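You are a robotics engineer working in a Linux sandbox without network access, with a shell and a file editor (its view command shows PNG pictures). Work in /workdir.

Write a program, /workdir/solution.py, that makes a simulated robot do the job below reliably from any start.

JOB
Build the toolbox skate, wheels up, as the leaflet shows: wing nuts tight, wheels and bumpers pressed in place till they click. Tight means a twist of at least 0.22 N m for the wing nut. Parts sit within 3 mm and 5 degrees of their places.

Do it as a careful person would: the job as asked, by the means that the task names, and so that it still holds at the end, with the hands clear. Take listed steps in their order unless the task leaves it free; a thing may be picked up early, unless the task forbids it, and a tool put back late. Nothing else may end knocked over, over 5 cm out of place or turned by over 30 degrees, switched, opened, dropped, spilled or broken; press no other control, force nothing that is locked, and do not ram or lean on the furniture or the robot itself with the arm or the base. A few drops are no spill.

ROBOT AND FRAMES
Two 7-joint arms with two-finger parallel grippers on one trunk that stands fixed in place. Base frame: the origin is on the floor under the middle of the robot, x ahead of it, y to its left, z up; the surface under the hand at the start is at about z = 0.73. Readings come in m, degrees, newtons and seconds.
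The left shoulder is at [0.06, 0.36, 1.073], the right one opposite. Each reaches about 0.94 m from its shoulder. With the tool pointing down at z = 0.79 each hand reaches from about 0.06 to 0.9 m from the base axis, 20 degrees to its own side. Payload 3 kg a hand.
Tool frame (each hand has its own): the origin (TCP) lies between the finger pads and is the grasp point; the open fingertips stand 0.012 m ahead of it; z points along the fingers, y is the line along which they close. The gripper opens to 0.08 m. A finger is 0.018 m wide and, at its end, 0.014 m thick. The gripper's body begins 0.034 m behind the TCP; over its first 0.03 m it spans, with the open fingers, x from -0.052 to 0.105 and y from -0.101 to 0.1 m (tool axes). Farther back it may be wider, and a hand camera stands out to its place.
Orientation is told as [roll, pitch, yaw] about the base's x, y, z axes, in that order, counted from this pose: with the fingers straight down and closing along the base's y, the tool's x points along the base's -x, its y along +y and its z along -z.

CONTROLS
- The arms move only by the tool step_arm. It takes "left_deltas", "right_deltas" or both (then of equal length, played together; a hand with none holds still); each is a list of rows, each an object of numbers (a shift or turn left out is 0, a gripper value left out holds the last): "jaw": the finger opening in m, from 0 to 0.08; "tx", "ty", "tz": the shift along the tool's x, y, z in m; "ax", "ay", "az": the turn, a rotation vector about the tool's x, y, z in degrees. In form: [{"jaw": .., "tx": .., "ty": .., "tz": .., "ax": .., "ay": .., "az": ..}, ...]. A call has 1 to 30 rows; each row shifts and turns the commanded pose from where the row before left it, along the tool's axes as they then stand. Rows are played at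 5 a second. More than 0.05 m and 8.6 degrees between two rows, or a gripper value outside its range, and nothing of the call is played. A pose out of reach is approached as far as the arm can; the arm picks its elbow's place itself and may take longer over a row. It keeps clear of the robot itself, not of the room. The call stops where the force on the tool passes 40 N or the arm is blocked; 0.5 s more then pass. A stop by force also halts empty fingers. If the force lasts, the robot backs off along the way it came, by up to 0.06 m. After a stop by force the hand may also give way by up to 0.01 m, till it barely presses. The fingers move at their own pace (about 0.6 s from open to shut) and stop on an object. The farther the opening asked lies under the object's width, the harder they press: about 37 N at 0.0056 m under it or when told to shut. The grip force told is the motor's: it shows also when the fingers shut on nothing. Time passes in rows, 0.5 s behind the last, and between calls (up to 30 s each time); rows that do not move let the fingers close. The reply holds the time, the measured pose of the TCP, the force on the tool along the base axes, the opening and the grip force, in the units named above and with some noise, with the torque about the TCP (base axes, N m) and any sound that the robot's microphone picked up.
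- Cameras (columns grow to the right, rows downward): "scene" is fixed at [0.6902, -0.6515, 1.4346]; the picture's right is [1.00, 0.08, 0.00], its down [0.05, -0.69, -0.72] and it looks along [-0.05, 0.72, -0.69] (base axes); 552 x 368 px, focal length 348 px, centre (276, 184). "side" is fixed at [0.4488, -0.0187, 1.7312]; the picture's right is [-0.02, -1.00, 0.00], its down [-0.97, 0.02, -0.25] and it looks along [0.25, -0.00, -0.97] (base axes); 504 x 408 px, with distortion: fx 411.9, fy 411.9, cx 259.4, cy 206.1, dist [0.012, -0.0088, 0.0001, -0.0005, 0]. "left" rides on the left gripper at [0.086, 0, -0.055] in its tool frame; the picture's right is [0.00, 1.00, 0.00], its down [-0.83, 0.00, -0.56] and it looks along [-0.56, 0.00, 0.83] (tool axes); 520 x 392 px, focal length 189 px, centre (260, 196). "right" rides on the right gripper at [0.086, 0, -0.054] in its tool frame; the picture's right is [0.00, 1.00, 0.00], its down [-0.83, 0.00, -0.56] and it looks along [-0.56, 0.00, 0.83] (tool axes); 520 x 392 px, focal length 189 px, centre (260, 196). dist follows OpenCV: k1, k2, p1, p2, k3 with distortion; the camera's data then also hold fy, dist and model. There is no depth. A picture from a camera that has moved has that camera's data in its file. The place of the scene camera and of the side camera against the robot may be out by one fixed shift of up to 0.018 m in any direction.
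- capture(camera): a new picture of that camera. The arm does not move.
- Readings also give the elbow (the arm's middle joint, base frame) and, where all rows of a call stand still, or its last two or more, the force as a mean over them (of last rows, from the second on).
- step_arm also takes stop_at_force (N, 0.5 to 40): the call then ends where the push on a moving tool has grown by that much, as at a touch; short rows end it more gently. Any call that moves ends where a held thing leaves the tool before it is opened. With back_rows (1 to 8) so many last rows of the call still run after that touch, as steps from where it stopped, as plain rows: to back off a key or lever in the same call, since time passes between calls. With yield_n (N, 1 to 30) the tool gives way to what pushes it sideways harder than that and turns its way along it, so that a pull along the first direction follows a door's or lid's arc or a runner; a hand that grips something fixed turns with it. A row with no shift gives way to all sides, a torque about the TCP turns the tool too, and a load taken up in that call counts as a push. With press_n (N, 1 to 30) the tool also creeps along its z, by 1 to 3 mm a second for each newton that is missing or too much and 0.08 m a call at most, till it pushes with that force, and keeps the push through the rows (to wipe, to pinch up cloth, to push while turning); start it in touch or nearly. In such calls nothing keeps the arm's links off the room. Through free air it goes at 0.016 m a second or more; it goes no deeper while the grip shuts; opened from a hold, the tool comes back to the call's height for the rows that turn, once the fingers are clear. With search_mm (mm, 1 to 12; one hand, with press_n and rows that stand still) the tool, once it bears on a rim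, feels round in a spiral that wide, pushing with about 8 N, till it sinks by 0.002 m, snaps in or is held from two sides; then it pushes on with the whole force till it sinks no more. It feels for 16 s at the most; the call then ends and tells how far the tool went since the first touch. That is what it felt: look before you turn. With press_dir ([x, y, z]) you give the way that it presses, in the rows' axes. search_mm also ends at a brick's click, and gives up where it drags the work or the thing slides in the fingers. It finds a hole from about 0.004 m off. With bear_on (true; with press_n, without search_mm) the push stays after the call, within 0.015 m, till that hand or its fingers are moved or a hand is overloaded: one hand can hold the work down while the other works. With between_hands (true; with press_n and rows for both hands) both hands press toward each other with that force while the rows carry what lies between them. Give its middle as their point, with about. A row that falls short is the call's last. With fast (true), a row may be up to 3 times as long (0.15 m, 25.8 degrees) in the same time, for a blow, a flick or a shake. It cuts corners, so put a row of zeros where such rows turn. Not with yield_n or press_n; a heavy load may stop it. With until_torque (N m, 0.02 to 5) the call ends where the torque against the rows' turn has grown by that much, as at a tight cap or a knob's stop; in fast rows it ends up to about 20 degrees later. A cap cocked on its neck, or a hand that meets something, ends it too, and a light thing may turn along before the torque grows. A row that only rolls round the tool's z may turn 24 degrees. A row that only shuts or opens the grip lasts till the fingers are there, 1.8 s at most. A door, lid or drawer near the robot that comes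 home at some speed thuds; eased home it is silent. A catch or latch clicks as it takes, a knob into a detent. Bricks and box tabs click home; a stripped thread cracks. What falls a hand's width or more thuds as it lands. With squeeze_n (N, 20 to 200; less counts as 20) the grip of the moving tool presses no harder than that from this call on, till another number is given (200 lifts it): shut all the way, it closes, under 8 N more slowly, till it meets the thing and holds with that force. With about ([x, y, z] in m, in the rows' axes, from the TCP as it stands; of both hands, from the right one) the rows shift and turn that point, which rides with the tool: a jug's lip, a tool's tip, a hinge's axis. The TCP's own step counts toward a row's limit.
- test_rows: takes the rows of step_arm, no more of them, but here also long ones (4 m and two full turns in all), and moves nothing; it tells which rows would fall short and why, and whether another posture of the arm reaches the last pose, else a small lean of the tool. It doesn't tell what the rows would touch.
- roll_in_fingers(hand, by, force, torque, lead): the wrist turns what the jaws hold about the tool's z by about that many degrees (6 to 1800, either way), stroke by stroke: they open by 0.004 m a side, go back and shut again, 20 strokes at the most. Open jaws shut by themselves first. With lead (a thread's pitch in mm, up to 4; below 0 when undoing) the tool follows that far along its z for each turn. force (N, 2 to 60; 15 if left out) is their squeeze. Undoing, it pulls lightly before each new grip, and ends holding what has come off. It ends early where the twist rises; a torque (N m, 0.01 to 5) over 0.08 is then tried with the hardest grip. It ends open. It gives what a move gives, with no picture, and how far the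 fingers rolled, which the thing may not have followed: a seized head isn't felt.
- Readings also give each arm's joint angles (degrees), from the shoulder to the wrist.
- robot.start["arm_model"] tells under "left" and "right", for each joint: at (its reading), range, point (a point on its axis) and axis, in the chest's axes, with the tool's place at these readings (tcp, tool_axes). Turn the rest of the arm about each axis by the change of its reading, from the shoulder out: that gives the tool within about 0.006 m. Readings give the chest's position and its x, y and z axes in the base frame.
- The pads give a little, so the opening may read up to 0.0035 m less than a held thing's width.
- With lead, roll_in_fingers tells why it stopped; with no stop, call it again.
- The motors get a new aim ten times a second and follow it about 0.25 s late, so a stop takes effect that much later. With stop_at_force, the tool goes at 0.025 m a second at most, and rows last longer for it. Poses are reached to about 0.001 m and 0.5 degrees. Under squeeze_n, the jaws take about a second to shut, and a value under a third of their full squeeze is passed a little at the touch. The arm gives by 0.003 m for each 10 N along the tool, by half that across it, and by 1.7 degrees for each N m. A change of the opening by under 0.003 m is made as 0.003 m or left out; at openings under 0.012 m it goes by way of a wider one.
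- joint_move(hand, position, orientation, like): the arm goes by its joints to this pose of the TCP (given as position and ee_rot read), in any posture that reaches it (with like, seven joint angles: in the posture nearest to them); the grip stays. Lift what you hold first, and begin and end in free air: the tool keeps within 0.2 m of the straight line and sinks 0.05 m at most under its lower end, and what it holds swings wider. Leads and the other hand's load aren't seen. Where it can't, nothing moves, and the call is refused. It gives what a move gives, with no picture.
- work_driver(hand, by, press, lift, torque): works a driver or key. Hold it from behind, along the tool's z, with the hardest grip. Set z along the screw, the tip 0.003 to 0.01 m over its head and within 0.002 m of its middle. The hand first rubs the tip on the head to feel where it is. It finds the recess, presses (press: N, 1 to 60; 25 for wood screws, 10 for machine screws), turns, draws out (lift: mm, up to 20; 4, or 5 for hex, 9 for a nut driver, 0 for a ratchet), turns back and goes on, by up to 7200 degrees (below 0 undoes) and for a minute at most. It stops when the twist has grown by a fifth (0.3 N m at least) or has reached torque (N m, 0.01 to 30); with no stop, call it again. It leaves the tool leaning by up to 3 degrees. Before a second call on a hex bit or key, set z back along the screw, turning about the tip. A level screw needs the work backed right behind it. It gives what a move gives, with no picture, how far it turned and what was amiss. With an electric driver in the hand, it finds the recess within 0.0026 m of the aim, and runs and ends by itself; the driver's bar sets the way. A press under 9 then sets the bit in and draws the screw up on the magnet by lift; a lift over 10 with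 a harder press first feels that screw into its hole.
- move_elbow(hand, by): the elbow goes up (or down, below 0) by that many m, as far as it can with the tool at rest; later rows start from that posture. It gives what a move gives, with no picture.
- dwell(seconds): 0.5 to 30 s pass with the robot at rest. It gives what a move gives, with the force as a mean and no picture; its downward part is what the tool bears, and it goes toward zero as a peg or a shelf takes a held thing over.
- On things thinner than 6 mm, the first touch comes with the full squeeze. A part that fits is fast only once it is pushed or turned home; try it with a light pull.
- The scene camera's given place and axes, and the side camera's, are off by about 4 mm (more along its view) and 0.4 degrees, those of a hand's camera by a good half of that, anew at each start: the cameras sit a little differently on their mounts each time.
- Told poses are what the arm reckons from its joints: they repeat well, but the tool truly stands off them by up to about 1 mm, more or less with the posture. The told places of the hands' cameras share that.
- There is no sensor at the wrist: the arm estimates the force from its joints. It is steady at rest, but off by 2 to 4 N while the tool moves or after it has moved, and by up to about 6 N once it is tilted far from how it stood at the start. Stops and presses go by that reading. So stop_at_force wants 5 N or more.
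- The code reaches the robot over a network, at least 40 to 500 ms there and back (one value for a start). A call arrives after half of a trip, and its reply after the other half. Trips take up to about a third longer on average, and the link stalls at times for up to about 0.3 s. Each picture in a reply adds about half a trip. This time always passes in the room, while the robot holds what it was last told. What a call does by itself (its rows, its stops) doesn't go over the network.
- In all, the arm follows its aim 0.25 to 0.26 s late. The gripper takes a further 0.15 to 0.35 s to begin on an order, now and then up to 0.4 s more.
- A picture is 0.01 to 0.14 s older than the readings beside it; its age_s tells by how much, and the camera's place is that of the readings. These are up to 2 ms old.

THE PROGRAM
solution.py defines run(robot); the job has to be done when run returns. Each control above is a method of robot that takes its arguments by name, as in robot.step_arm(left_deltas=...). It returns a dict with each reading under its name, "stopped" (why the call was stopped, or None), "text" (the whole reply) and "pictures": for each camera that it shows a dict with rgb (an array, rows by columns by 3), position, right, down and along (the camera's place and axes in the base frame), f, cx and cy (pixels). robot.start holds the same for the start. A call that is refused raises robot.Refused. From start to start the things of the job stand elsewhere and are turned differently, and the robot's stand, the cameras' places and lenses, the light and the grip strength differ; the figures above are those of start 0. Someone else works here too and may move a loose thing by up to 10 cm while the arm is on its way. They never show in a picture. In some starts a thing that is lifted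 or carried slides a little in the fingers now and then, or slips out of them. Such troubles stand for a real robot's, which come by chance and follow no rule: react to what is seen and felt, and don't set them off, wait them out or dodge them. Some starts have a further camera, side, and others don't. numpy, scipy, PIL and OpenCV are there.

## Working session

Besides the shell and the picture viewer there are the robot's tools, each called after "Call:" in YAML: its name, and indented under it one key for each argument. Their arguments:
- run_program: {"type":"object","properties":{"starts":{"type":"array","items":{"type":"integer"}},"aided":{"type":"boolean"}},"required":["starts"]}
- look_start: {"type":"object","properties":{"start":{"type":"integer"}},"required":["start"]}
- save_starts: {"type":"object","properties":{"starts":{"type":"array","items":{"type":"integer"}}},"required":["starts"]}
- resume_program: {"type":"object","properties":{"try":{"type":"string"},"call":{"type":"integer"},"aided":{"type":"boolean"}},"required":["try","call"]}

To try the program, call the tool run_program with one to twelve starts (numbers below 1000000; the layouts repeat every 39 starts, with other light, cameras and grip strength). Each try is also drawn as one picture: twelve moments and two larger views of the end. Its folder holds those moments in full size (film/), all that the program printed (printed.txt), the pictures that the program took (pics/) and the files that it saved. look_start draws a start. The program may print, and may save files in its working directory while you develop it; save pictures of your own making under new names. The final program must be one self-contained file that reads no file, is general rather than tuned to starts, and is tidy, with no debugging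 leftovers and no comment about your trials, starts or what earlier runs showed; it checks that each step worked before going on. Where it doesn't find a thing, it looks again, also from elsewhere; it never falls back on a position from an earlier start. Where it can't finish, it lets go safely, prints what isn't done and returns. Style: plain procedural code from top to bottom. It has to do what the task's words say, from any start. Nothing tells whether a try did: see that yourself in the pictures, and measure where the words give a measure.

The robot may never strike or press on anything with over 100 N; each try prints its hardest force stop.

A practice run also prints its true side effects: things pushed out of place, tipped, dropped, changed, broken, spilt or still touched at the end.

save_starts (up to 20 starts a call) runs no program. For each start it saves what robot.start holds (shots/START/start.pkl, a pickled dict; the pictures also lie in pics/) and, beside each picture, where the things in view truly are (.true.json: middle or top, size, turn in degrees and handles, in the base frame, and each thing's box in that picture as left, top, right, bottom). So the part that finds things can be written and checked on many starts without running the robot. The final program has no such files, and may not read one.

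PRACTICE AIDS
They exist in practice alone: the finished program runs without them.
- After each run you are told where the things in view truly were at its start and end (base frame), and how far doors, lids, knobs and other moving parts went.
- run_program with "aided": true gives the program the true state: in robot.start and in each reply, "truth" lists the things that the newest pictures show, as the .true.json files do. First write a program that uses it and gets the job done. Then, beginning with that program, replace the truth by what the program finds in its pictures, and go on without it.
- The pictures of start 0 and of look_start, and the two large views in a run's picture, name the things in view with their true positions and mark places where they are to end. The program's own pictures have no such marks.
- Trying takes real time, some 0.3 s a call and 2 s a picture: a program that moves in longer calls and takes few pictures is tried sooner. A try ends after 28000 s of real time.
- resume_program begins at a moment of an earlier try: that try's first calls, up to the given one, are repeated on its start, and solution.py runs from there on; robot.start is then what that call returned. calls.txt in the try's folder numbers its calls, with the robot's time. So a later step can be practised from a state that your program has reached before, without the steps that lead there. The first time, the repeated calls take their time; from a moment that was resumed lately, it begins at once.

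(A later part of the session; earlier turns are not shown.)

```bash
cd /workdir; cat src/e_move.py
```

```text
# ---------------------------------------------------------------- moving

# Extra room under a carried part, so that it drags nothing along if it slides down in the fingers.
SAG = {"fork": 14 * MM, "wing nut": 0, "wheel": 4 * MM, "bumper": 0}


def tool(hand):
    return frame(state["reply"][hand + "_position"], *state["reply"][hand + "_ee_rot"]) @ DOWN


def opening_of(hand):
    return state["reply"][hand + "_gripper_width"]


def holding(hand, width):
    """Whether the jaws press on a thing of about this width; rubber is squashed a good deal."""
    return (max(0.68 * width - 2 * MM, 1 * MM) < opening_of(hand) < width + 6.5 * MM
            and state["reply"][hand + "_finger_force"] > 1.5)


def command(name, **arguments):
    """Gives the robot an order that moves it; tells why that was stopped, if it was."""
    try:
        state["reply"] = getattr(state["robot"], name)(**arguments)
    except state["robot"].Refused as refusal:
        raise Failed(f"refused: {refusal}") from None
    state["heard"] += str(state["reply"].get("heard") or "")
    return state["reply"]["stopped"]


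def play(hand, rows, **options):
    for first in range(0, len(rows), 30):
        stopped = command("step_arm", **{hand + "_deltas": rows[first:first + 30]}, **options)
        if stopped:
            return stopped
    return None


def rows_along(poses):
    rows = []
    for here, there in zip(poses, poses[1:]):
        step = inv(here) @ there
        values = np.r_[step[:3, 3], Rotation.from_matrix(step[:3, :3]).as_rotvec(degrees=True)]
        rows.append(dict(zip(("tx", "ty", "tz", "ax", "ay", "az"), map(float, values))))
    return rows


def straight(start, goal, step=0.04):
    """Poses from start to goal, both included."""
    turn = Rotation.from_matrix(start[:3, :3].T @ goal[:3, :3]).as_rotvec()
    n = int(np.ceil(max(distance(start, goal) / step, angle(start, goal) / 8, 1)))
    return [shifted(start @ twist(np.r_[0, 0, 0, turn * i / n]), (goal - start)[:3, 3] * i / n) for i in range(n + 1)]


def move(hand, goal, step=0.04, **options):
    return play(hand, rows_along(straight(tool(hand), goal, step)), **options)


def settle(hand, goal, within):
    """Brings the tool to a near pose in free air. Small corrections are made short, as the joints stick and slip."""
    for _ in range(3):
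        off = (goal - tool(hand))[:3, 3]
        if norm(off * (1, 1, 0.5)) < within and angle(tool(hand), goal) < 0.8:
            return
        if move(hand, shifted(goal, -unit(off) * 0.3 * norm(off) * (norm(off) < 2 * MM)), 0.02):
            raise Failed("the arm was stopped")
    if distance(tool(hand), goal) > 3 * MM or angle(tool(hand), goal) > 2:
        raise Failed("the arm fell short")


def set_jaws(hand, opening):
    return play(hand, [{"jaw": float(np.clip(opening, 0, 0.08))}])


def leaning(z):
    """The smallest turn that takes straight down into the direction z."""
    axis = np.cross((0, 0, -1), z)
    return twist(np.r_[0, 0, 0, unit(axis) * np.arctan2(norm(axis), -z[2])])


def crossing(start, goal, via, extra_turn, step):
    """Poses of a way between two poses over a via point; lean, spin and height change evenly."""
    spins = [inv(leaning(pose[:3, 2])) @ pose @ inv(DOWN) for pose in (start, goal)]
    first, last = (yaw_of(spin) for spin in spins)
    turn = (last - first + 180) % 360 - 180
    turn -= extra_turn * np.sign(turn)
    corners = np.array([start[:2, 3], via, goal[:2, 3]])
    marks = np.cumsum(np.r_[0, norm(np.diff(corners, axis=0), axis=1) + 1e-9])
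    lean = np.degrees(np.arccos(np.clip(start[:3, 2] @ goal[:3, 2], -1, 1)))
    n = int(np.ceil(max(marks[-1] / step, abs(goal - start)[2, 3] / 0.025, np.hypot(turn, 1.1 * lean) / 7.5, 1)))
    poses = []
    for s in np.linspace(0, 1, n + 1):
        between = start + s * (goal - start)
        x, y = (np.interp(s * marks[-1], marks, values) for values in corners.T)
        poses.append(shifted(leaning(unit(between[:3, 2])) @ frame(yaw=first + s * turn) @ DOWN, (x, y, between[2, 3])))
    return np.array(poses)


def via_points(hand, start, goal, room, laden):
    """Points to pass over, the best first. A laden hand keeps to the bare table, where a fall does no harm."""
    a, b = start[:2, 3], goal[:2, 3]
    inward = unit(state["shoulder"][hand][:2] - (a + b) / 2)
    points = (a + b) / 2 + np.outer((0, 0.06, -0.07, 0.14), inward)
    if not laden:
        return points
    ticks = np.arange(-0.28, 0.281, 0.04)
    grid = (a + b) / 2 + box(ticks, ticks, [0])[:, :2]
    harm = 1 + smooth(np.clip(room["heights"] - TABLE, 0, 0.03) / (3 * MM) + np.float32(20) * ~state["table"], 14)
    costs = 0
    for end in (a, b):
        cells = cell_of(end + (grid - end) * np.linspace(0.02, 0.98, 25)[:, None, None])
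        costs = costs + harm[cells[..., 0], cells[..., 1]].mean(0) * norm(grid - end, axis=1)
    return np.vstack([grid[np.argsort(costs)[:12:2]], points])


def over_things(poses, boxes, tops, gap):
    """The poses, raised where the hand needs it to pass over things, with gentle slopes."""
    points = np.vstack([box(*(np.linspace(a, b, 2 + int((b - a) / 0.016)) for a, b in sides)) for sides in boxes])
    needed = np.array([pose[2, 3] + gap - height_over(tops, apply(pose, points)).min() for pose in poses])
    apart = abs(np.arange(len(poses)) - np.arange(len(poses))[:, None])
    heights = np.maximum(needed - 0.02 * np.maximum(apart - 1, 0), poses[:, 2, 3] - 0.025 * apart).max(1)
    return shifted(poses, np.outer(heights - poses[:, 2, 3], (0, 0, 1)))


def plan_way(hand, start, goal, held, boxes, room):
    """A free way from pose to pose: up, across and down. Parts are carried low and slowly."""
    spin_low, spin_high = state["spin range"][hand]
    laden = held is not None
    heights = cv2.dilate(room["heights"], disc(4))
    tops = dict(heights=heights + (heights > TABLE + 1 * MM) * (SAG[held["kind"]] if laden else 0))
    vias = via_points(hand, start, goal, room, laden)
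    for gap, climb in ([(0.011, 0.07), (0.011, 1)] if laden else [(0.016, 1)]) + [(0.04, 1), (0.08, 1), (0.13, 1)]:
        for via in vias:
            for extra_turn in (0, 360):
                poses = crossing(start, goal, via, extra_turn, 0.02 if laden else 0.04)
                if laden:
                    poses[1:-1, 2, 3] = min(start[2, 3], goal[2, 3])
                poses = over_things(poses, boxes, tops, gap)
                stretch, roll, bend, spin, _ = posture(hand, poses)
                limit = max(FULL_STRETCH, stretch[0], stretch[-1]) + 1 * MM
                if (abs(np.diff(spin)).max() > 60 or stretch.max() > limit or stretch.min() < 0.235
                        or spin[1:].min() < spin_low or spin[1:].max() > spin_high
                        or bend[1:].min() < 10 or abs(roll[1:]).max() > 130
                        or poses[:, 2, 3].max() > max(start[2, 3], goal[2, 3]) + climb):
                    continue
                if all(clearance(hand, pose[None], boxes, room)[0] > 4 * MM for pose in poses):
                    return straight(start, poses[0], 0.02), list(poses), straight(poses[-1], goal, 0.02)
    raise Failed("no free way")


def parked(hand):
    return distance(tool(hand), state["rest"][hand]) < 0.05


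def travel(hand, goal, opening=None):
    """Takes the hand, and what it holds, to a pose in free air. The other hand makes room first."""
    held = state["held"] if state["held"] and state["held"]["hand"] == hand else None
    if goal is not state["rest"][hand]:
        park(HANDS[hand == "left"])
        if wound_up(hand, 70) and not held:
            park(hand)
    boxes = hand_boxes(max(opening_of(hand), opening or 0), held)
    for _ in range(3):
        rows = []
        for leg in plan_way(hand, tool(hand), goal, held, boxes, make_room(things_about())):
            if distance(leg[0], leg[-1]) > 0.1 * MM or len(leg) > 2 or angle(leg[0], leg[-1]) > 0.1:
                rows += rows_along(leg) + [{}]
        if opening is not None:
            rows += [{} for _ in range(5 - len(rows))]
            rows[min(2, len(rows) - 5)]["jaw"] = float(opening)
        stopped = play(hand, rows)
        if not (stopped and "left the tool" in stopped and held and holding(hand, held["width"])):
            break
        note("still held", opening_of(hand) / MM)
    if stopped:
        raise Failed(stopped)
    if goal is not state["rest"][hand] and abs(elbow_swing(hand)) > 25:
        note("elbow", elbow_swing(hand), state["reply"][hand + "_joint angles"])
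        command("move_elbow", hand=hand, by=0.3)
        note("elbow", elbow_swing(hand), state["reply"][hand + "_joint angles"], (tool(hand) - goal)[:3, 3] / MM)
    if distance(tool(hand), goal) > 0.03 or angle(tool(hand), goal) > 8:
        raise Failed("the arm fell short")


def elbow_swing(hand):
    """How far the elbow has swung aside from its highest place (degrees)."""
    shoulder = state["shoulder"][hand]
    line = unit(posture(hand, tool(hand)[None])[4][0, 1] - shoulder)
    across, elbow = unit(np.cross((0, 0, 1), line)), state["reply"][hand + "_elbow"] - shoulder
    return np.degrees(np.arctan2(elbow @ across, elbow @ np.cross(line, across)))


def wound_up(hand, limit):
    """Whether the shoulder's joints have turned against each other, as they do over many moves."""
    return abs(state["reply"][hand + "_joint angles"][2]) > limit


def park(hand):
    """Takes an empty hand out of the way and unwinds its arm there."""
    rest = state["rest"][hand]
    if not parked(hand):
        try:
            travel(hand, rest)
        except Failed:
            move(hand, raised(tool(hand), max(TABLE + 0.16 - tool(hand)[2, 3], 0)))
    if wound_up(hand, 25) or not parked(hand):
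        note("unwind", state["reply"][hand + "_joint angles"])
        command("joint_move", hand=hand, position=rest[:3, 3].tolist(), orientation=[0, 0, float(yaw_of(rest @ DOWN))],
                like=[-40, 0, 0, 140, 0, 46, -30])
        note("unwound", state["reply"][hand + "_joint angles"])
    if not parked(hand):
        raise Failed(f"the {hand} arm is in the way")


def look(hand):
    picture = state["robot"].capture(camera=hand)["pictures"][hand]
    view = make_view(picture, hand, opening_of(hand))
    if hand in state["table colour"]:
        add_colours(view)
    return view


# ---------------------------------------------------------------- looking round

def lookouts(hand, again=0):
    """Tool poses that show the deck and this hand's side of the table from four sides; others each time."""
    side = 1 if hand == "left" else -1
    spots = [(-0.07, 0.20, 0.23, 18, 0), (0.12, 0.2, 0.19, -14, -10), (-0.03, 0.16, 0.17, 0, -85),
             (-0.12, 0.08, 0.20, 0, -185)]
    centre = np.r_[state["deck"][:2, 3], TABLE] + apply(frame(yaw=137 * again), np.array([0.04 * min(again, 3), 0, 0]))
    poses = []
    for x, y, z, pitch, yaw in spots:
        pose = frame(centre + (x, side * y, z), pitch=pitch, yaw=side * (yaw + 25 * (again % 3))) @ DOWN
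        inward = unit((state["shoulder"][hand] - pose[:3, 3]) * (1, 1, 0))
        steps = np.array([shifted(pose, inward * 0.02 * i) for i in range(10)])
        poses.append(steps[np.argmin(strain(hand, steps) + np.arange(10) * 0.01)])
    return poses


def look_from(hand, poses):
    views = []
    for pose in poses:
        try:
            travel(hand, pose, 0.08)
        except Failed:
            continue
        views.append(look(hand))
    return views


def views_of(point, height, count):
    """Pictures of a point on the table from several sides, by the hand that is best placed for it."""
    hand = min(HANDS, key=lambda hand: norm(state["shoulder"][hand] - point) + 0.12 * parked(hand))
    inward = unit((state["shoulder"][hand] - point) * (1, 1, 0))
    room, boxes = make_room(things_about()), hand_boxes(0.08)
    sights = []
    for yaw in range(0, 360, 20):
        poses = np.array([frame(np.r_[point[:2], TABLE + height + rise] + pull * inward) @ leaning((0, 0, -1) - lean * inward)
                          @ frame(yaw=yaw) @ DOWN
                          for pull, lean in ((0, 0), (0.03, 0), (0.04, 0.25), (0.08, 0.25), (0.13, 0.4)) for rise in (0, 0.04)])
        seen = (inv(poses @ state["mount"][hand]) @ np.r_[point, 1])[:, :3]
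        poses = poses[(abs(seen[:, 0]) < 0.9 * seen[:, 2]) & (abs(seen[:, 1] / seen[:, 2] - 0.25) < 0.55) & (strain(hand, poses) < 4)]
        sights += list(poses[clearance(hand, poses, boxes, room) > 0.02][:1]) if len(poses) else []
    if not sights:
        return []
    eyes = unit((np.array(sights) @ state["mount"][hand])[:, :3, 3] - point)
    chosen = max(combinations(range(len(sights)), min(count, len(sights))),
                 key=lambda some: min(0.6, *(norm(eyes[i] - eyes[j]) for i, j in combinations(some, 2)), 1)
                 - sum(angle(sights[i], tool(hand)) for i in some) / 5000)
    poses = np.array(sights)[list(chosen)]
    spins = posture(hand, poses)[3]
    return look_from(hand, poses[np.argsort(spins * np.sign(spins.mean() - state["reply"][hand + "_joint angles"][6]))])


def refind_deck(views):
    """Follows the deck, should it have been moved."""
    before = support("deck", state["deck"], views, False)
    if views and (state["deck lost"] or before < 0.3):
        turned = [state["deck"] @ frame(yaw=yaw) for yaw in range(-30, 31, 2)]
        score, deck = best_fit("deck", turned, views, 110, 4, (10, 10, 0, 0, 0, 3), 3, False)
        note("deck refound", before, score, (deck - state["deck"])[:3, 3] / MM, angle(deck, state["deck"]))
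        if score > max(before, 0.3):
            state.update({"deck": deck, "deck lost": False})
        elif before > 0.3:
            state["deck lost"] = False


def search(kind, around=None):
    """Looks for the missing parts of a kind: round a point, or else all over the table."""
    if around is not None:
        views = views_of(around, 0.15, 2)
    else:
        views = [view for hand in sorted(HANDS, key=parked)
                 for view in look_from(hand, lookouts(hand, state["searches"][kind]))]
        refind_deck(views)
    views = unexplained(kind, views)
    spots = colour_spots(kind, views, 12, around) if views else []
    unlikely = cv2.dilate((state["clutter"] | ~state["table"]).astype(np.uint8), disc(6))
    found = [(*fit_resting(kind, views, spot), spot) for spot in sorted(spots, key=lambda at: unlikely[tuple(cell_of(at))])]
    for score, pose, spot in sorted(found, key=lambda item: -max(item[0], SURE))[:3 if around is not None else 8]:
        if missing(kind) <= 0:
            break
        note("spot", kind, spot, score)
        if score < 0.68 or over_deck(spot):
            near = unexplained(kind, views_of(spot, 0.085, 3))
            if len(near) < 2:
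                continue
            resting_score, resting_pose = fit_resting(kind, near, spot)
            score, pose = fit_tumbled(kind, near, spot)
            note("tumbled", resting_score, score, middle_of(kind, pose) * 1000, tilt_of(pose))
            if resting_score > score - 0.04:
                score, pose = resting_score, resting_pose
        if score > SURE:
            add_part(kind, score, pose)


def begin(robot):
    start, model = robot.start, robot.start["arm_model"]
    state.clear()
    state.update({
        "robot": robot, "reply": start, "heard": "", "held": None, "lost": None, "loose": [], "calibrated": set(),
        "moves": 0, "deck": None, "deck lost": False, "tray": None, "leaflet": None, "table colour": {},
        "failures": [], "searches": dict.fromkeys(KINDS, 0),
        "grips": {kind: list(GRIPS[kind]) for kind in KINDS},
        "clutter": np.zeros(GRID.shape[:2], bool), "table": np.ones(GRID.shape[:2], bool),
        "mounted": {kind: [] for kind in KINDS}, "mount error": {hand: np.eye(4) for hand in HANDS},
        "shoulder": {hand: np.add(model[hand]["point"][0], start["chest position"]) for hand in HANDS},
        "spin range": {hand: model[hand]["range"][6] for hand in HANDS},
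        "spin sense": {hand: np.sign(model[hand]["axis"][6][2]) for hand in HANDS},
        "rest": {hand: frame((0.42, side * 0.66, 0.98), yaw=side * 10) @ DOWN for hand, side in zip(HANDS, (1, -1))},
    })
    state["mount"] = {hand: inv(tool(hand)) @ told_camera(start["pictures"][hand]) for hand in HANDS}
    return [make_view(start["pictures"][hand], hand, opening_of(hand)) for hand in HANDS]


def survey(first_views):
    """Finds the deck, corrects both cameras on it, and finds everything else. Tells whether there is a deck."""
    state["deck"] = find_deck(first_views)
    for hand in HANDS:
        if state["deck"] is None:
            side = 1 if hand == "left" else -1
            first_views += look_from(hand, [frame((0.5, side * y, 1.02), pitch=10) @ DOWN for y in (0.3, 0.05)])
            state["deck"] = find_deck(first_views)
    if state["deck"] is None:
        return False
    views = []
    for hand in HANDS[::-1]:
        own = [view for view in first_views if view["hand"] == hand] + look_from(hand, lookouts(hand))
        calibrate(own)
        learn_table_colour(own)
        views += own
    for view in views:
        add_colours(view)
    map_table(views)
    state["tray"] = find_tray(views)
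    state["leaflet"] = find_leaflet(views)
    for kind in ("fork", "wheel", "bumper", "wing nut"):
        list_parts(kind, views)
    map_clutter()
    return True
```

```bash
cd /workdir; cat src/c_find.py; cat src/d_room.py
```

```text
# ---------------------------------------------------------------- finding things

SURE = 0.46
CELL = 2.5 * MM
GRID = np.stack(np.meshgrid(np.arange(0.05, 1.2, CELL), np.arange(-1.0, 1.0, CELL), indexing="ij"), -1)
CORNERS = [(1, 1), (1, -1), (-1, 1), (-1, -1)]

# The places on the deck, far ones first.
FORK_PLACES = [frame((41 * MM * i, 113 * MM * j, 0), yaw=90 * j) for i, j in CORNERS]
PLACES = {
    "fork": FORK_PLACES,
    "wing nut": [place @ frame((-58 * MM, 0, 3.5 * MM)) for place in FORK_PLACES],
    "wheel": [place @ frame((0, 0, 34.6 * MM), roll=90) for place in FORK_PLACES],
    "bumper": [frame((63 * MM * i, 158 * MM * j, 7 * MM)) for i, j in CORNERS],
}

# How a loose part may rest: its pose, and the turns about the vertical that make it look different.
RESTS = {
    "fork": [(resting("fork"), range(0, 360, 8))],
    "wing nut": [(resting("wing nut"), range(0, 180, 12))],
    "wheel": [(resting("wheel"), [0]), (resting("wheel", height=6), [0]),
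              (resting("wheel", pitch=13), range(0, 360, 45)), (resting("wheel", pitch=26), range(0, 360, 30)),
              (resting("wheel", pitch=90), range(0, 180, 12)), (resting("wheel", pitch=90, height=5), range(0, 180, 12))],
    "bumper": [(resting("bumper"), [0])],
}

# The turns under which a part looks the same.
SPINS = np.array([frame(yaw=yaw) for yaw in range(0, 360, 15)])
ROUND = np.vstack([SPINS, frame(roll=180) @ SPINS])
SYMMETRIES = {"fork": SPINS[:1], "wing nut": SPINS[::12], "wheel": ROUND, "bumper": ROUND}

# The size of a part's patch of colour (mm), and the kinds that have such a colour too.
PATCH = {"fork": 16, "wing nut": 6, "wheel": 16, "bumper": 9}
ALIKE = {"fork": ("fork", "wheel"), "wing nut": ("wing nut", "bumper"), "wheel": ("wheel",),
         "bumper": ("wing nut", "bumper")}


def from_above(views, images, height):
    """The mean of the views' images on a level plane, near views counting most, and where any shows it."""
    points = np.dstack([GRID, np.full(GRID.shape[:2], height)]).astype(np.float32)
    total = weight = 0
    for view, image in zip(views, images):
        in_camera = apply(inv(camera(view)).astype(np.float32), points)
        pixels = to_pixels(view, in_camera)
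        share = pixel_values(view["clear"], pixels) * (in_camera[..., 2] > 0.03) / (in_camera ** 2).sum(2)
        total = total + share * pixel_values(image, pixels)
        weight = weight + share
    return (total / np.maximum(weight, 1e-6)).astype(np.float32), weight > 0


def in_frame(pose):
    """The grid's cells as x and y along a level thing's own axes."""
    ahead = unit(pose[:2, 1] @ [[0, -1], [1, 0]])
    offset = GRID - pose[:2, 3]
    return offset @ ahead, offset @ (-ahead[1], ahead[0])


def smooth(image, radius):
    return cv2.GaussianBlur(image, (0, 0), radius * MM / CELL)


def peaks(image, count, apart, floor):
    image, found = image.copy(), []
    while len(found) < count and image.max() > floor:
        found.append(GRID[np.unravel_index(image.argmax(), image.shape)])
        image[norm(GRID - found[-1], axis=2) < apart * MM] = floor
    return found


def best_supported(kind, poses, views, coloured=True):
    """The support and the pose, among these, that the views show best."""
    return max(((support(kind, pose, views, coloured), pose) for pose in poses), key=lambda item: item[0])


def best_fit(kind, poses, views, radius, step, spread, tries=3, coloured=True):
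    """The support and the pose of the best fit that starts from the best matches of these poses."""
    fits = [fit(kind, pose, views, spread) for pose in match(kind, poses, views, patch(radius, step))[:tries]]
    return best_supported(kind, fits, views, coloured)


def find_deck(views):
    """The deck is a dark oblong of its size with a brighter border all round."""
    light, seen = from_above(views, [view["light"] - np.median(view["light"]) for view in views], DECK_TOP)
    dark = cv2.blur(light, (110, 40))
    sides = [np.roll(cv2.blur(light, (90, 8)), k * 42, 0) for k in (1, -1)]
    sides += [np.roll(cv2.blur(light, (8, 40)), k * 80, 1) for k in (1, -1)]
    contrast = (np.mean(sides, axis=0) + np.min(sides, axis=0) - 2 * dark) * seen
    best = (0, None)
    for x, y in peaks(contrast, 3, 120, 0.2):
        poses = [frame((x, y, DECK_TOP), yaw=yaw) for yaw in range(-30, 31, 3)]
        best = max(best, best_fit("deck", poses, views, 40, 4, (10, 10, 0, 0, 0, 3), 1, False), key=lambda item: item[0])
    return best[1] if best[0] > 0.3 else None


def learn_table_colour(views):
    """Notes the table's colour round the deck, and the deck's brightness, in this hand's camera."""
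    x, y = in_frame(state["deck"])
    on_deck = (abs(x) < 0.07) & (abs(y) < 0.16)
    around = (abs(y) < 0.33) & (x < 0.1) & (x > -0.25) & ((abs(x) > 0.09) | (abs(y) > 0.185))
    colour = []
    for name, where in (("warm", around), ("red", around), ("light", on_deck)):
        image, seen = from_above(views, [view[name] for view in views], TABLE)
        colour.append(np.median(image[where & seen]))
    state["table colour"][views[0]["hand"]] = colour


def map_table(views):
    """Notes which cells show bare table, and how far the table goes."""
    bare, _ = from_above(views, [view["colour"]["table"] for view in views], TABLE)
    bare = (bare > 0.4) & (abs(GRID - state["deck"][:2, 3] + (0.05, 0)) < (0.42, 0.75)).all(2)
    _, labels, sizes, _ = cv2.connectedComponentsWithStats(cv2.erode(bare.astype(np.uint8), disc(3)))
    cells = np.argwhere(labels == 1 + sizes[1:, cv2.CC_STAT_AREA].argmax())[:, ::-1].astype(np.int32)
    state["table"] = cv2.fillConvexPoly(np.zeros(bare.shape, np.uint8), cv2.convexHull(cells), 1) > 0
    state["bare"] = bare


def map_clutter():
    """Whatever lies on the table besides the things of the job."""
    state["clutter"] = np.zeros(GRID.shape[:2], bool)
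    known = (make_room(things_about())["heights"] > TABLE + 1 * MM).astype(np.uint8)
    other = state["table"] & ~state["bare"] & (cv2.dilate(known, disc(12)) == 0)
    state["clutter"] = cv2.dilate(cv2.morphologyEx(other.astype(np.uint8), cv2.MORPH_OPEN, disc(1)), disc(2)) > 0


def calibrate(views):
    """Corrects the mount of a hand's camera by making its views of the deck agree."""
    for reaches in ((8, 6, 5, 4), (4, 3, 2, 2, 1.5)):
        state["deck"] = fit("deck", state["deck"], views, (10, 10, 0.05, 0, 0, 2, 3, 3, 3, 0.4, 0.4, 0.4), reaches)
    state["calibrated"].add(views[0]["hand"])
    for view in views:
        mask_hand(view)


def find_tray(views):
    wood, _ = from_above(views, [view["colour"]["tray"] for view in views], TABLE + 8 * MM)
    wood[norm(GRID - state["deck"][:2, 3], axis=2) > 0.35] = 0
    best = (0, None)
    for x, y in peaks(cv2.blur(wood, (104, 26)), 1, 100, 0.2):
        poses = [frame((x, y, TABLE), yaw=yaw) for yaw in range(-30, 31, 2)]
        best = best_fit("tray", poses, views, 36, 3, (10, 10, 0, 0, 0, 3), 2, False)
    return best[1] if best[0] > 0.2 else None


def find_leaflet(views):
    """The leaflet leans back behind the deck, about square to it."""
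    behind = state["deck"] @ frame((0.25, 0, -2 * MM))
    poses = [behind @ frame((x, y, 0), pitch=-60, yaw=yaw)
             for x in (-0.03, 0.03) for y in (-0.06, 0, 0.06) for yaw in np.arange(-6, 6.1, 1.5)]
    near = sorted(views, key=lambda view: -edge_support(view, "leaflet", behind @ frame(pitch=-60))[1])[:4]
    score, pose = best_fit("leaflet", poses, near, 30, 3, (10, 10, 0, 0, 1, 2), 6, False)
    return pose if score > 0.2 else None


def behind_leaflet(view, point):
    if state["leaflet"] is None:
        return False
    eye, point = apply(inv(state["leaflet"]), np.array([camera(view)[:3, 3], point]))
    x, y, _ = eye + (point - eye) * eye[2] / (eye[2] - point[2] + 1e-9)
    return eye[2] * point[2] < 0 and -0.01 < x < 0.31 and abs(y) < 0.22


def nearest_views(views, point, count):
    """The views that show a point largest."""
    showing = [view for view in views if pixel_values(view["clear"], project(view, point))
               and apply(inv(camera(view)), point)[2] > 0.03 and not behind_leaflet(view, point)]
    return sorted(showing, key=lambda view: norm(camera(view)[:3, 3] - point))[:count]


def mounted_parts():
    return [(kind, state["deck"] @ PLACES[kind][i]) for kind in KINDS for i in state["mounted"][kind]]


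def known_parts(without=None):
    return mounted_parts() + [(part["kind"], part["pose"]) for part in state["loose"] if part is not without]


def missing(kind):
    """How many parts of a kind are not accounted for."""
    held = state["held"] is not None and state["held"]["kind"] == kind
    return 4 - held - sum(other == kind for other, _ in known_parts())


def unexplained(kind, views):
    """The views without the known parts that could be taken for this kind."""
    alike = [(other, pose) for other, pose in known_parts() if other in ALIKE[kind]]
    return [hiding(view, alike) for view in views]


def colour_spots(kind, views, count, around=None):
    """Points on the table where the views show a patch of the kind's colour and size, the clearest first."""
    height = TABLE + 8 * MM if kind == "fork" else middle_of(kind, RESTS[kind][0][0])[2]
    evidence = from_above(views, [view["colour"][kind] for view in views], height)[0] * state["table"]
    evidence = smooth(evidence, PATCH[kind]) - 0.8 * smooth(evidence, 2.2 * PATCH[kind])
    evidence[~state["table"] | (norm(GRID - state["deck"][:2, 3], axis=2) > 0.66)] = 0
    if state["leaflet"] is not None:
        x, y = in_frame(state["leaflet"])
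        evidence[(x > 0) & (abs(y) < 0.21)] = 0
    if around is not None:
        evidence[norm(GRID - around[:2], axis=2) > 0.22] = 0
    return [np.r_[spot, height] for spot in peaks(evidence, count, 2.6 * PATCH[kind], 0.04)]


def over_deck(point, margin=0.02):
    return (abs(apply(inv(state["deck"]), point)[:2]) < np.add((0.075, 0.17), margin)).all()


def fit_resting(kind, views, spot):
    """The support and the pose of a part that rests in a usual way near a spot."""
    near = nearest_views(views, spot, 3)
    if not near:
        return 0.0, None
    floor = (spot[0], spot[1], (DECK_TOP - TABLE) * over_deck(spot, 0))
    poses = [frame(floor, yaw=yaw) @ pose for pose, yaws in RESTS[kind] for yaw in yaws]
    radius, step, tries = {"fork": (27, 3, 3), "wing nut": (6, 1.5, 3), "wheel": (20, 2, 5), "bumper": (6, 2, 1)}[kind]
    spread = (6, 6, 3, 8, 8, 8) if kind == "wheel" else (6, 6, 0.3, 0.3, 0.3, 10)
    return best_fit(kind, poses, near, radius, step, spread, tries)


def fit_tumbled(kind, views, spot):
    """The support and the pose of a part that may lie in any way near a spot, from near views of several sides."""
    if kind in ("wheel", "bumper"):
        ways = [resting(kind, pitch=pitch) for pitch in range(0, 91, 10)]
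    else:
        heights = np.linspace(1, -1, 100 if kind == "fork" else 50)
        ways = [resting(kind, 137.5 * i, np.degrees(np.arcsin(z))) for i, z in enumerate(heights)]
    poses = [frame((spot[0], spot[1], 0)) @ spin @ way for way in ways for spin in SPINS]
    radius, step, heights = (48, 4, (0, 8, 16)) if kind == "fork" else (24 if kind == "wheel" else 12, 3, range(0, 25, 4))
    shifts = np.vstack([patch(radius, step) + (0, 0, height * MM) for height in heights])
    starts = match(kind, poses, views, shifts[norm(shifts[:, :2], axis=1) < (radius + 2) * MM], step)[:20]
    fits = [fit(kind, pose, views, (5, 5, 5, 12, 12, 12), (10, 8, 6, 4, 3, 2, 2, 1.5)) for pose in starts]
    if kind != "fork":
        return best_supported(kind, fits, views)
    score, pose = best_supported(kind, fits, views, False)  # Steel mirrors the room, so its edges alone have to tell.
    return score - 0.12, pose


def failures_at(part):
    """The hands and grips that have failed on a part where it now lies."""
    middle = middle_of(part["kind"], part["pose"])
    return [way for kind, at, way in state["failures"] if kind == part["kind"] and norm(at - middle) < 0.025]


def add_part(kind, score, pose):
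    """Notes a loose part, unless there is a known one in its place or nothing there has ever let itself be taken."""
    part = dict(kind=kind, pose=pose, score=score)
    apart = [norm(middle_of(kind, pose) - middle_of(other, at)) - (0.025 if other == kind == "fork" else 0.014)
             for other, at in known_parts() if other in ALIKE[kind]]
    if missing(kind) > 0 and min(apart, default=1) > 0 and len(failures_at(part)) < 8:
        state["loose"].append(part)
        state["clutter"] &= norm(GRID - middle_of(kind, pose)[:2], axis=2) > 0.03 + 2 * PATCH[kind] * MM


def list_parts(kind, views):
    """Notes the loose parts of a kind that the views show resting in a usual way."""
    views = unexplained(kind, views)
    found = [fit_resting(kind, views, spot) for spot in colour_spots(kind, views, 30 if kind == "wing nut" else 16)]
    for score, pose in sorted(found, key=lambda item: -item[0]):
        if score > 0.35:
            add_part(kind, score, pose)


# ---------------------------------------------------------------- reach and clearance

UPPER_ARM, FOREARM, FOREARM_BEND = 0.3266, 0.3928, np.radians(12.1)
WRIST_BACK, WRIST_ASIDE, LINK_RADIUS = 0.207, 0.088, 0.058
FULL_STRETCH = 0.716

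# The hand's body as boxes in the tool frame (mm): palm, side box, camera in three steps, its rod, flange.
BODY = [((-21, 21), (-102, 102), (-100, -34)), ((-52, -21), (-18, 18), (-82, -43)),
        ((74, 91), (-15, 15), (-76, -44)), ((91, 100), (-15, 15), (-78, -52)), ((100, 109), (-15, 15), (-78, -61)),
        ((21, 90), (-8, 8), (-90, -58)), ((-62, 62), (-62, 62), (-160, -105))]


def posture(hand, poses):
    """For tool poses, with the elbow up: the arm's stretch, its last three joint angles, points on its links."""
    shoulder = state["shoulder"][hand]
    z = poses[:, :3, 2]
    back = poses[:, :3, 3] - WRIST_BACK * z
    forearm = unit(back - shoulder)
    for _ in range(6):
        outward = unit(forearm - z * (forearm * z).sum(1, keepdims=True))
        wrist = back - WRIST_ASIDE * outward
        stretch = norm(wrist - shoulder, axis=1)
        line = unit(wrist - shoulder)
        across = unit(np.cross((0, 0, 1), line))
        cosine = (stretch ** 2 + FOREARM ** 2 - UPPER_ARM ** 2) / (2 * stretch * FOREARM)
        dip = (np.arccos(np.clip(cosine, -1, 1)) + FOREARM_BEND)[:, None]
        forearm = line * np.cos(dip) + np.cross(across, line) * np.sin(dip)
    hinge = np.cross(outward, z)
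    roll = np.arctan2((np.cross(across, hinge) * forearm).sum(1), (across * hinge).sum(1))
    bend = np.arccos(np.clip((forearm * z).sum(1), -1, 1))
    spin = np.arctan2(-(poses[:, :3, 1] * outward).sum(1), -(poses[:, :3, 0] * outward).sum(1))
    spin = np.degrees(spin) * state["spin sense"][hand]
    lowest = np.mean(state["spin range"][hand]) - 180
    links = np.stack([back, wrist, wrist + 0.07 * hinge, wrist - 0.07 * hinge, wrist - 0.12 * forearm,
                      wrist - 0.24 * forearm], 1)
    return stretch, np.degrees(roll), np.degrees(bend), (spin - lowest) % 360 + lowest, links


def strain(hand, poses):
    """What these tool poses cost the arm; infinite where it can't take them."""
    stretch, roll, bend, spin, _ = posture(hand, poses)
    low, high = state["spin range"][hand]
    spare = np.minimum(spin - low, high - spin)
    able = (stretch < FULL_STRETCH) & (stretch > 0.27) & (abs(roll) < 115) & (bend > 14) & (bend < 170) & (spare > 7)
    cost = ((np.maximum(stretch - 0.68, 0) / 0.02) ** 2 + np.maximum(abs(roll) - 45, 0) / 40 + np.maximum(30 - bend, 0) / 15
            + np.maximum(25 - spare, 0) / 15)
    return np.where(able, cost, np.inf)


def things_about(without=None):
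    things = [(name, state[name]) for name in ("deck", "tray", "leaflet") if state[name] is not None]
    return things + known_parts(without)


def make_room(things):
    """What the hands must keep off: a map of heights, and points on the things' edges."""
    heights = np.where(state["clutter"], TABLE + 35 * MM, TABLE).astype(np.float32)
    rim = state["clutter"] & (cv2.erode(state["clutter"].astype(np.uint8), disc(1)) == 0)
    points = [np.c_[GRID[rim], heights[rim]][::2]]
    for kind, pose in things:
        samples = SHAPES[kind]["samples"]
        placed = apply(pose, samples[:, :3])
        points.append(placed[np.unique(np.rint(placed / (4 * MM)), axis=0, return_index=True)[1]])
        for corners, planes in zip(solids_at(kind, pose), SHAPES[kind]["planes"]):
            planes = planes @ inv(pose)
            (i, j), (k, m) = cell_of(corners.min(0)), cell_of(corners.max(0)) + 1
            rise = np.where(abs(planes[:, 2]) < 1e-6, 1e-6, planes[:, 2])
            level = -(GRID[i:k, j:m] @ planes[:, :2].T + planes[:, 3]) / rise
            top, bottom = np.where(rise > 0, level, np.inf).min(2), np.where(rise < 0, level, -np.inf).max(2)
            heights[i:k, j:m] = np.maximum(heights[i:k, j:m], np.where(top >= bottom, top, 0))
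    return dict(heights=heights, points=np.vstack(points).astype(np.float32))


def cell_of(points):
    return np.clip(np.rint((points[..., :2] - GRID[0, 0]) / CELL).astype(int), 0, np.array(GRID.shape[:2]) - 1)


def height_over(room, points):
    cells = cell_of(points)
    return points[..., 2] - room["heights"][cells[..., 0], cells[..., 1]]


def box_gaps(boxes, points):
    """The least distance of the points from each box; below zero inside."""
    outside = abs(points[:, None] - boxes.mean(2)) - np.diff(boxes)[..., 0] / 2
    return (norm(np.maximum(outside, 0), axis=2) + np.minimum(outside.max(2), 0)).min(0, initial=1)


def hand_boxes(opening, held=None):
    """The hand as boxes in the tool frame (m): four for the fingers, then its body and what it holds."""
    half = opening / 2 / MM
    fingers = [((-x, x), sorted((k * half, k * (half + thick))), z) for k in (1, -1)
               for x, thick, z in ((9, 14, (-9, 12)), (12, 24, (-34, -9)))]
    boxes = np.array(fingers + BODY) * MM
    if held is not None:
        corners = apply(inv(held["grip"]), SHAPES[held["kind"]]["corners"])
        boxes = np.vstack([boxes, [np.c_[corners.min(0), corners.max(0)]]])
    return boxes


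def clearance(hand, poses, boxes, room):
    """The room left round hand and arm at each tool pose (m), less what their outline may be off by."""
    corners = np.array([box(*sides) for sides in boxes])
    links = posture(hand, poses)[4]
    gaps = []
    for pose, centres in zip(poses, links):
        near = room["points"][norm(room["points"] - pose[:3, 3], axis=1) < 0.22]
        beside = box_gaps(boxes, apply(inv(pose), near))
        above = height_over(room, apply(pose, corners)).min(1)
        arm = min(norm(room["points"][::3, None] - centres, axis=2).min(), height_over(room, centres).min())
        gaps.append(min(beside[:4].min(), 5 * above[:4].min(), beside[4:].min() - 2 * MM, above[4:].min() - 2 * MM,
                        arm - LINK_RADIUS - 5 * MM))
    return np.array(gaps)
```

```bash
cd /workdir; cat w/x6.py; for s in 177; do echo == $s; grep -n "" runs/042_start$s/notes.txt | cut -c1-210 | sed -n '1,400p' | awk 'NR>=1' | grep -n -E "PLAN|FAILED|LOOK|DROP|drop" | cut -c1-200 | head -80; done
```

```text
MAXBAD = 40
_play = play
RNG = []
def play(hand, rows, **options):
    held = state["held"]
    if not RNG and state["deck"] is not None: RNG.append(np.random.default_rng(int(1e5 * abs(state["deck"][0, 3]))))
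    import inspect
    if held and held["hand"] == hand and not options and len(rows) > 7 and inspect.stack()[1].function == "travel" and RNG[0].random() < 0.33 and DROPS[0] < 9:
        DROPS[0] += 1
        k = int(RNG[0].integers(2, len(rows) - 1))
        rows = [dict(r) for r in rows[:k + 4]]; rows[k]["jaw"] = float(opening_of(hand) + 0.014)
        _play(hand, rows + [{}])
        note("TIPPED", held["kind"], k, held_pose()[:3, 3] * 1000)
        return "practice drop"
    return _play(hand, rows, **options)
DROPS = [0]
== 177
5:5:20 47s PLAN fork left 0 17 2.87 [0.891 0.218 0.752]
14:14:33 92s PLAN fork left 2 13 0.67 [0.670 0.088 0.752]
25:25:45 120s PLAN fork right 1 13 0.86 [0.440 0.058 0.752]
33:33:55 154s FAILED practice drop
37:37:67 177s PLAN fork right 1 1 0.32 [0.558 -0.227 0.771]
46:46:80 215s PLAN fork left 3 20 5.45 [0.648 0.192 0.752]
58:58:95 269s PLAN wing nut right 1 0 1.74 [0.513 -0.560 0.739]
87:87:145 442s PLAN wing nut left 3 0 3.55 [0.378 -0.360 0.740]
93:93:152 468s FAILED practice drop
98:98:165 502s PLAN wing nut right None 4 6.09 [0.435 -0.385 0.740]
105:105:175 532s PLAN wing nut right 0 0 1.62 [0.410 -0.003 0.739]
109:109:180 544s FAILED practice drop
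111:111:185 553s PLAN wing nut right 0 0 1.59 [0.452 -0.035 0.740]
115:115:190 565s FAILED practice drop
117:117:195 575s PLAN wing nut left 2 0 3.53 [0.468 -0.045 0.740]
127:127:210 616s FAILED the wing nut has slid too far in the fingers
129:129:211 620s FAILED practice drop
134:134:223 644s PLAN wing nut right None 3 6.39 [0.515 -0.416 0.740]
141:141:234 682s PLAN wing nut right 0 0 1.80 [0.408 0.022 0.739]
145:145:239 696s FAILED practice drop
156:156:264 754s PLAN wing nut right None 86 24.88 [0.457 -0.275 0.739]
166:166:295 866s PLAN wing nut right None 80 12.94 [0.409 0.036 0.739]
172:172:302 887s FAILED practice drop
179:179:325 946s PLAN wing nut left None 81 15.88 [0.379 0.006 0.739]
185:185:333 975s FAILED practice drop
193:193:351 1019s PLAN wing nut right 0 0 4.37 [0.399 0.028 0.740]
195:195:355 1037s FAILED the wing nut is not where it was seen
201:201:371 1073s PLAN wing nut left 2 0 2.30 [0.361 -0.036 0.740]
205:205:378 1098s FAILED practice drop
215:215:398 1149s PLAN wing nut left None 16 12.42 [0.482 -0.101 0.740]
222:222:409 1188s PLAN wing nut right 0 0 2.39 [0.408 0.022 0.739]
229:229:420 1216s FAILED the arm was stopped
232:232:425 1229s PLAN wing nut right 0 0 1.56 [0.408 0.022 0.739]
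237:237:434 1246s FAILED the arm was stopped
240:240:439 1259s PLAN wing nut right 0 0 1.56 [0.408 0.022 0.739]
245:245:447 1276s FAILED the arm was stopped
248:248:452 1288s PLAN wing nut right 0 0 1.57 [0.408 0.022 0.739]
253:253:460 1304s FAILED the arm was stopped
256:256:465 1316s PLAN wing nut right 0 0 1.65 [0.408 0.022 0.739]
261:261:473 1332s FAILED the arm was stopped
264:264:478 1347s PLAN wing nut right 0 0 1.66 [0.408 0.022 0.739]
269:269:486 1364s FAILED the arm was stopped
272:272:491 1376s PLAN wing nut right 0 0 1.66 [0.408 0.022 0.739]
277:277:499 1392s FAILED the arm was stopped
280:280:504 1404s PLAN wing nut right 0 0 1.66 [0.408 0.022 0.739]
285:285:512 1421s FAILED the arm was stopped
288:288:517 1433s PLAN wing nut right 0 0 1.67 [0.408 0.022 0.739]
293:293:525 1450s FAILED the arm was stopped
296:296:530 1462s PLAN wing nut right 0 0 1.67 [0.408 0.022 0.739]
301:301:538 1478s FAILED the arm was stopped
304:304:543 1490s PLAN wing nut right 0 0 1.67 [0.408 0.022 0.739]
309:309:551 1506s FAILED the arm was stopped
312:312:556 1518s PLAN wing nut right 0 0 1.67 [0.408 0.022 0.739]
317:317:564 1535s FAILED the arm was stopped
320:320:569 1547s PLAN wing nut right 0 0 1.67 [0.408 0.022 0.739]
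325:325:577 1564s FAILED the arm was stopped
328:328:582 1576s PLAN wing nut right 0 0 1.67 [0.408 0.022 0.739]
333:333:590 1593s FAILED the arm was stopped
336:336:595 1605s PLAN wing nut right 0 0 1.67 [0.408 0.022 0.739]
341:341:603 1622s FAILED the arm was stopped
344:344:608 1634s PLAN wing nut right 0 0 1.67 [0.408 0.022 0.739]
349:349:616 1650s FAILED the arm was stopped
352:352:621 1662s PLAN wing nut right 0 0 1.67 [0.408 0.022 0.739]
357:357:629 1679s FAILED the arm was stopped
360:360:634 1690s PLAN wing nut right 0 0 1.68 [0.408 0.022 0.739]
365:365:643 1708s FAILED the arm was stopped
368:368:648 1720s PLAN wing nut right 0 0 1.68 [0.408 0.022 0.739]
373:373:657 1738s FAILED the arm was stopped
376:376:662 1750s PLAN wing nut right 0 0 1.67 [0.408 0.022 0.739]
381:381:670 1767s FAILED the arm was stopped
384:384:675 1779s PLAN wing nut right 0 0 1.68 [0.408 0.022 0.739]
389:389:683 1796s FAILED the arm was stopped
392:392:688 1808s PLAN wing nut right 0 0 1.67 [0.408 0.022 0.739]
397:397:696 1824s FAILED the arm was stopped
400:400:701 1836s PLAN wing nut right 0 0 1.67 [0.408 0.022 0.739]
```

```bash
cd /workdir; cat w/lg.py; cat w/dev.py; cat w/pic.py; cat w/x4.py; cat w/tail.py
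```

```text
exec(open('dev.py').read())
run=sys.argv[1];a,b=int(sys.argv[2]),int(sys.argv[3])
L=readlog(run)
for n,name,k,r in L:
    if not a<=n<=b or name in('note',): continue
    if name=='capture': print(n,'capture',k['camera'],r.get('time_s'));continue
    if name=='start': continue
    h='left' if ('left_deltas' in k or k.get('hand')=='left') else 'right'
    rows=k.get(h+'_deltas',[])
    o={x:y for x,y in k.items() if 'deltas' not in x}
    j=[round(x['jaw'],4) for x in rows if 'jaw' in x]
    print(n,'%.1f'%r['time_s'],name[:4],h[0],len(rows),j or '',o or '',np.array(r[h+'_position']),np.round(r[h+'_ee_rot']),'F',np.round(r[h+'_force']),'T',np.round(r[h+'_torque'],2),'w',r[h+'_gripper_width'],r[h+'_finger_force'],'J',np.round(r[h+'_joint angles']).astype(int) if len(sys.argv)>4 else '',(r['stopped'] or '')[:90],r.get('heard') or '')
import glob,pickle,json,time,sys,os
os.environ['OMP_NUM_THREADS']='1';os.environ['OPENBLAS_NUM_THREADS']='1'
exec(''.join(open(f).read() for f in sorted(glob.glob('/workdir/src/[a-y]_*.py'))))
cv2.setNumThreads(1)
np.set_printoptions(suppress=True,linewidth=170,precision=4)
NAME={'fork':'wheel fork','wing nut':'wing nut','wheel':'skate wheel','bumper':'corner bumper'}
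def tool_of(r,h): return frame(r[h+"_position"],*r[h+"_ee_rot"])@DOWN
def init(d):
    state.clear();state.update({'mount':{h:inv(tool_of(d,h))@told_camera(d['pictures'][h]) for h in HANDS},'mount error':{h:np.eye(4) for h in HANDS},'calibrated':set(),'table colour':{},'mounted':{k:[] for k in KINDS},'leaflet':None,'tray':None})
def truth(s):
    out=[]
    for f in glob.glob(f'/workdir/shots/{s%39}/pics/*.true.json'):
        for t in json.load(open(f))['things']:
            if not any(o['centre']==t['centre'] for o in out): out.append(t)
    return out
def draw(view,rgb,things,sc=2):
    im=cv2.resize(rgb,None,fx=sc,fy=sc,interpolation=cv2.INTER_CUBIC)
    m=cv2.resize(view['clear'].astype(np.uint8),None,fx=sc,fy=sc,interpolation=0);im[cv2.Canny(m*255,50,100)>0]=(255,0,255)
    for k,p in things:
        for a in (outline(view,k,p)[1]+.5)*sc-.5:
            if abs(a).max()<1e4: cv2.circle(im,(int(round(a[0])),int(round(a[1]))),1 if sc>2 else 0,(0,255,0) if k!='bumper' else (0,0,255),-1)
    return im
def sheet(ims,cols,f='m.png'):
    ims=list(ims)
    while len(ims)%cols: ims.append(ims[0]*0)
    cv2.imwrite('/workdir/w/'+f,np.vstack([np.hstack(ims[i:i+cols]) for i in range(0,len(ims),cols)])[...,::-1])
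class FakeRobot:
    def __init__(s,d): s.start=d
def shot(s): return pickle.load(open(f'/workdir/shots/{s}/start.pkl','rb'))
def readlog(d):
    out=[];f=open(f'/workdir/runs/{d}/log.pkl','rb')
    while True:
        try: e=pickle.load(f)
        except Exception: break
        for p in e[3].get('pictures',{}).values(): p['rgb']=cv2.imdecode(p['rgb'],1)
        out.append(e)
    return out
def survey_views(d,n=8):
    L=readlog(d);vs=begin(FakeRobot(L[0][3]))
    for v in vs: v['rgb']=L[0][3]['pictures'][v['hand']]['rgb']
    state['deck']=find_deck(vs)
    for e in [e for e in L if e[1]=='capture'][:n]:
        h=e[2]['camera'];vs.append(make_view(e[3]['pictures'][h],h,.08));vs[-1]['rgb']=e[3]['pictures'][h]['rgb']
    for h in HANDS[::-1]:
        own=[v for v in vs if v['hand']==h];calibrate(own);learn_table_colour(own)
    for v in vs: add_colours(v)
    return vs,L
def compare(k,parts,tr):
    T=[t for t in tr if t['name']==NAME[k]];o=[]
    for sc,P in parts:
        m=middle_of(k,P);t=min(T,key=lambda t:norm(m-t['centre']));e=(m-t['centre'])*1000
        a={'fork':(yaw_of(P)-t['yaw']-90+180)%360-180,'wing nut':(yaw_of(P)-t['yaw']+90)%180-90,'bumper':0,'wheel':np.degrees(np.arccos(abs(P[2,2])))-abs(90-t['tilt'])}[k]
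        o.append('%.2f'%sc+('(%.0f %.0f %.0f %.0f°)'%(*e,a) if norm(e)<15 else '[x %.2f %.2f]'%tuple(m[:2])))
    return ' '.join(o)
import zlib
def load_state(L,n):
    e=[e for e in L if e[1]=='note' and e[0]<=n][-1];st=pickle.loads(zlib.decompress(e[2]))
    begin(FakeRobot(L[0][3]));state.update(st);state['reply']=[e for e in L if e[0]<=n and 'left_position' in e[3]][-1][3]
def view_at(L,n):
    e=[e for e in L if e[0]==n and e[1]=='capture'][0];h=e[2]['camera'];r=[x for x in L if x[0]<n and 'left_position' in x[3]][-1][3]
    v=make_view(e[3]['pictures'][h],h,r[h+'_gripper_width']);v['rgb']=e[3]['pictures'][h]['rgb']
    if h in state['table colour']: add_colours(v)
    return v
def crop(v,things,point,half=60,sc=3,colour=None):
    im=draw(v,v['rgb'],things,sc) if things is not None else cv2.resize(v['rgb'],None,fx=sc,fy=sc,interpolation=cv2.INTER_CUBIC)
    if colour: im[cv2.Canny(cv2.resize(v['colour'][colour].astype(np.uint8)*255,None,fx=sc,fy=sc,interpolation=0),50,100)>0]=(255,0,0)
    c=np.clip(project(v,np.array(point)),0,(519,391)).astype(int)*sc;im=cv2.copyMakeBorder(im,*[half*sc]*4,0)
    return im[c[1]:c[1]+2*half*sc,c[0]:c[0]+2*half*sc]
def saved_views(d):
    s=int(d.split('start')[1])%39;L=readlog(d);begin(FakeRobot(L[0][3]));st=pickle.load(open(f'st{s}.pkl','rb'));state.update(st);vs=[]
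    for h in HANDS:
        vs.append(make_view(L[0][3]['pictures'][h],h,.08));vs[-1]['rgb']=L[0][3]['pictures'][h]['rgb'];add_colours(vs[-1])
    return vs+[view_at(L,e[0]) for e in L if e[1]=='capture' and e[0]<=21][:8],truth(s)
exec(open('dev.py').read())
ims=[]
for a in sys.argv[1:]:
    d,ns=a.split(':');L=readlog(d)
    for n in ns.split(','):
        e=[e for e in L if e[0]==int(n) and e[1]=='capture'][0];im=e[3]['pictures'][e[2]['camera']]['rgb'].copy();cv2.putText(im,d[4:]+':'+n,(5,18),0,.55,(255,0,0),2);ims.append(im)
sheet(ims,min(3,len(ims)))


def run(robot):
    import pickle, zlib, glob
    robot = Logged(robot); robot.txt = open('notes.txt', 'w'); robot.bad = 0
    global MAXBAD
    MAXBAD = 8
    for d in RUNS:
        f = open(f"/workdir/runs/{d}/log.pkl", "rb"); last = None; hit = None
        while True:
            try: e = pickle.load(f)
            except EOFError: break
            if e[1] == "note":
                last = e
                if hit is not None: break
            if hit is None and abs(e[3].get("time_s", -9) - robot.start["time_s"]) < 0.3 and norm(np.subtract(e[3].get("left_position", 0), robot.start["left_position"])) < 0.002: hit = e[0]
        if hit is not None: break
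    print(d, hit)
    state.update(pickle.loads(zlib.decompress(last[2])), robot=robot, reply=robot.start)
    state["grips"] = {kind: list(GRIPS[kind]) for kind in KINDS}; state["failures"] = []
    if "left_position" not in robot.start: print("no readings")
    body(robot)
    robot.txt.close(); print(open('notes.txt').read())


RUNS = ["038_start147"]
def body(robot):
    state["deck lost"] = False
    for i in range(12):
        if len(state["mounted"]["wing nut"]) >= 1: break
        try: advance(unfinished()[0])
        except Failed as t: note("FAILED", t)


def note(*words):
    def f(w):
        if isinstance(w, (float, np.floating)): return '%.2f' % w
        if isinstance(w, (np.ndarray, tuple, list)) and len(w) and isinstance(w[0], (float, np.floating)):
            return '[' + ' '.join(('%.3f' if words[0] in ('PLAN', 'spot') else '%.1f') % x for x in w) + ']'
        return str(w).replace('\n', ' ')[:70]
    print('%d %.0fs' % (state['robot'].n, state['reply']['time_s']), *map(f, words), file=state['robot'].txt, flush=True)
    if words[0] in ('PLAN', 'FAILED', 'LOOK'):
        state['robot'].note({k: v for k, v in state.items() if k not in ('robot', 'reply', 'bare')})
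    if words[0] in ('FAILED', 'LOOK'):
        state['robot'].bad += 1
        if state['robot'].bad > MAXBAD: raise SystemExit('too many failures')


MAXBAD = 14
_run = run
def run(robot):
    robot = Logged(robot); robot.txt = open('notes.txt', 'w'); robot.bad = 0
    try: _run(robot)
    except SystemExit as e: print(e)
    print({k: len(v) for k, v in state['mounted'].items()}, 'failures', robot.bad)
```

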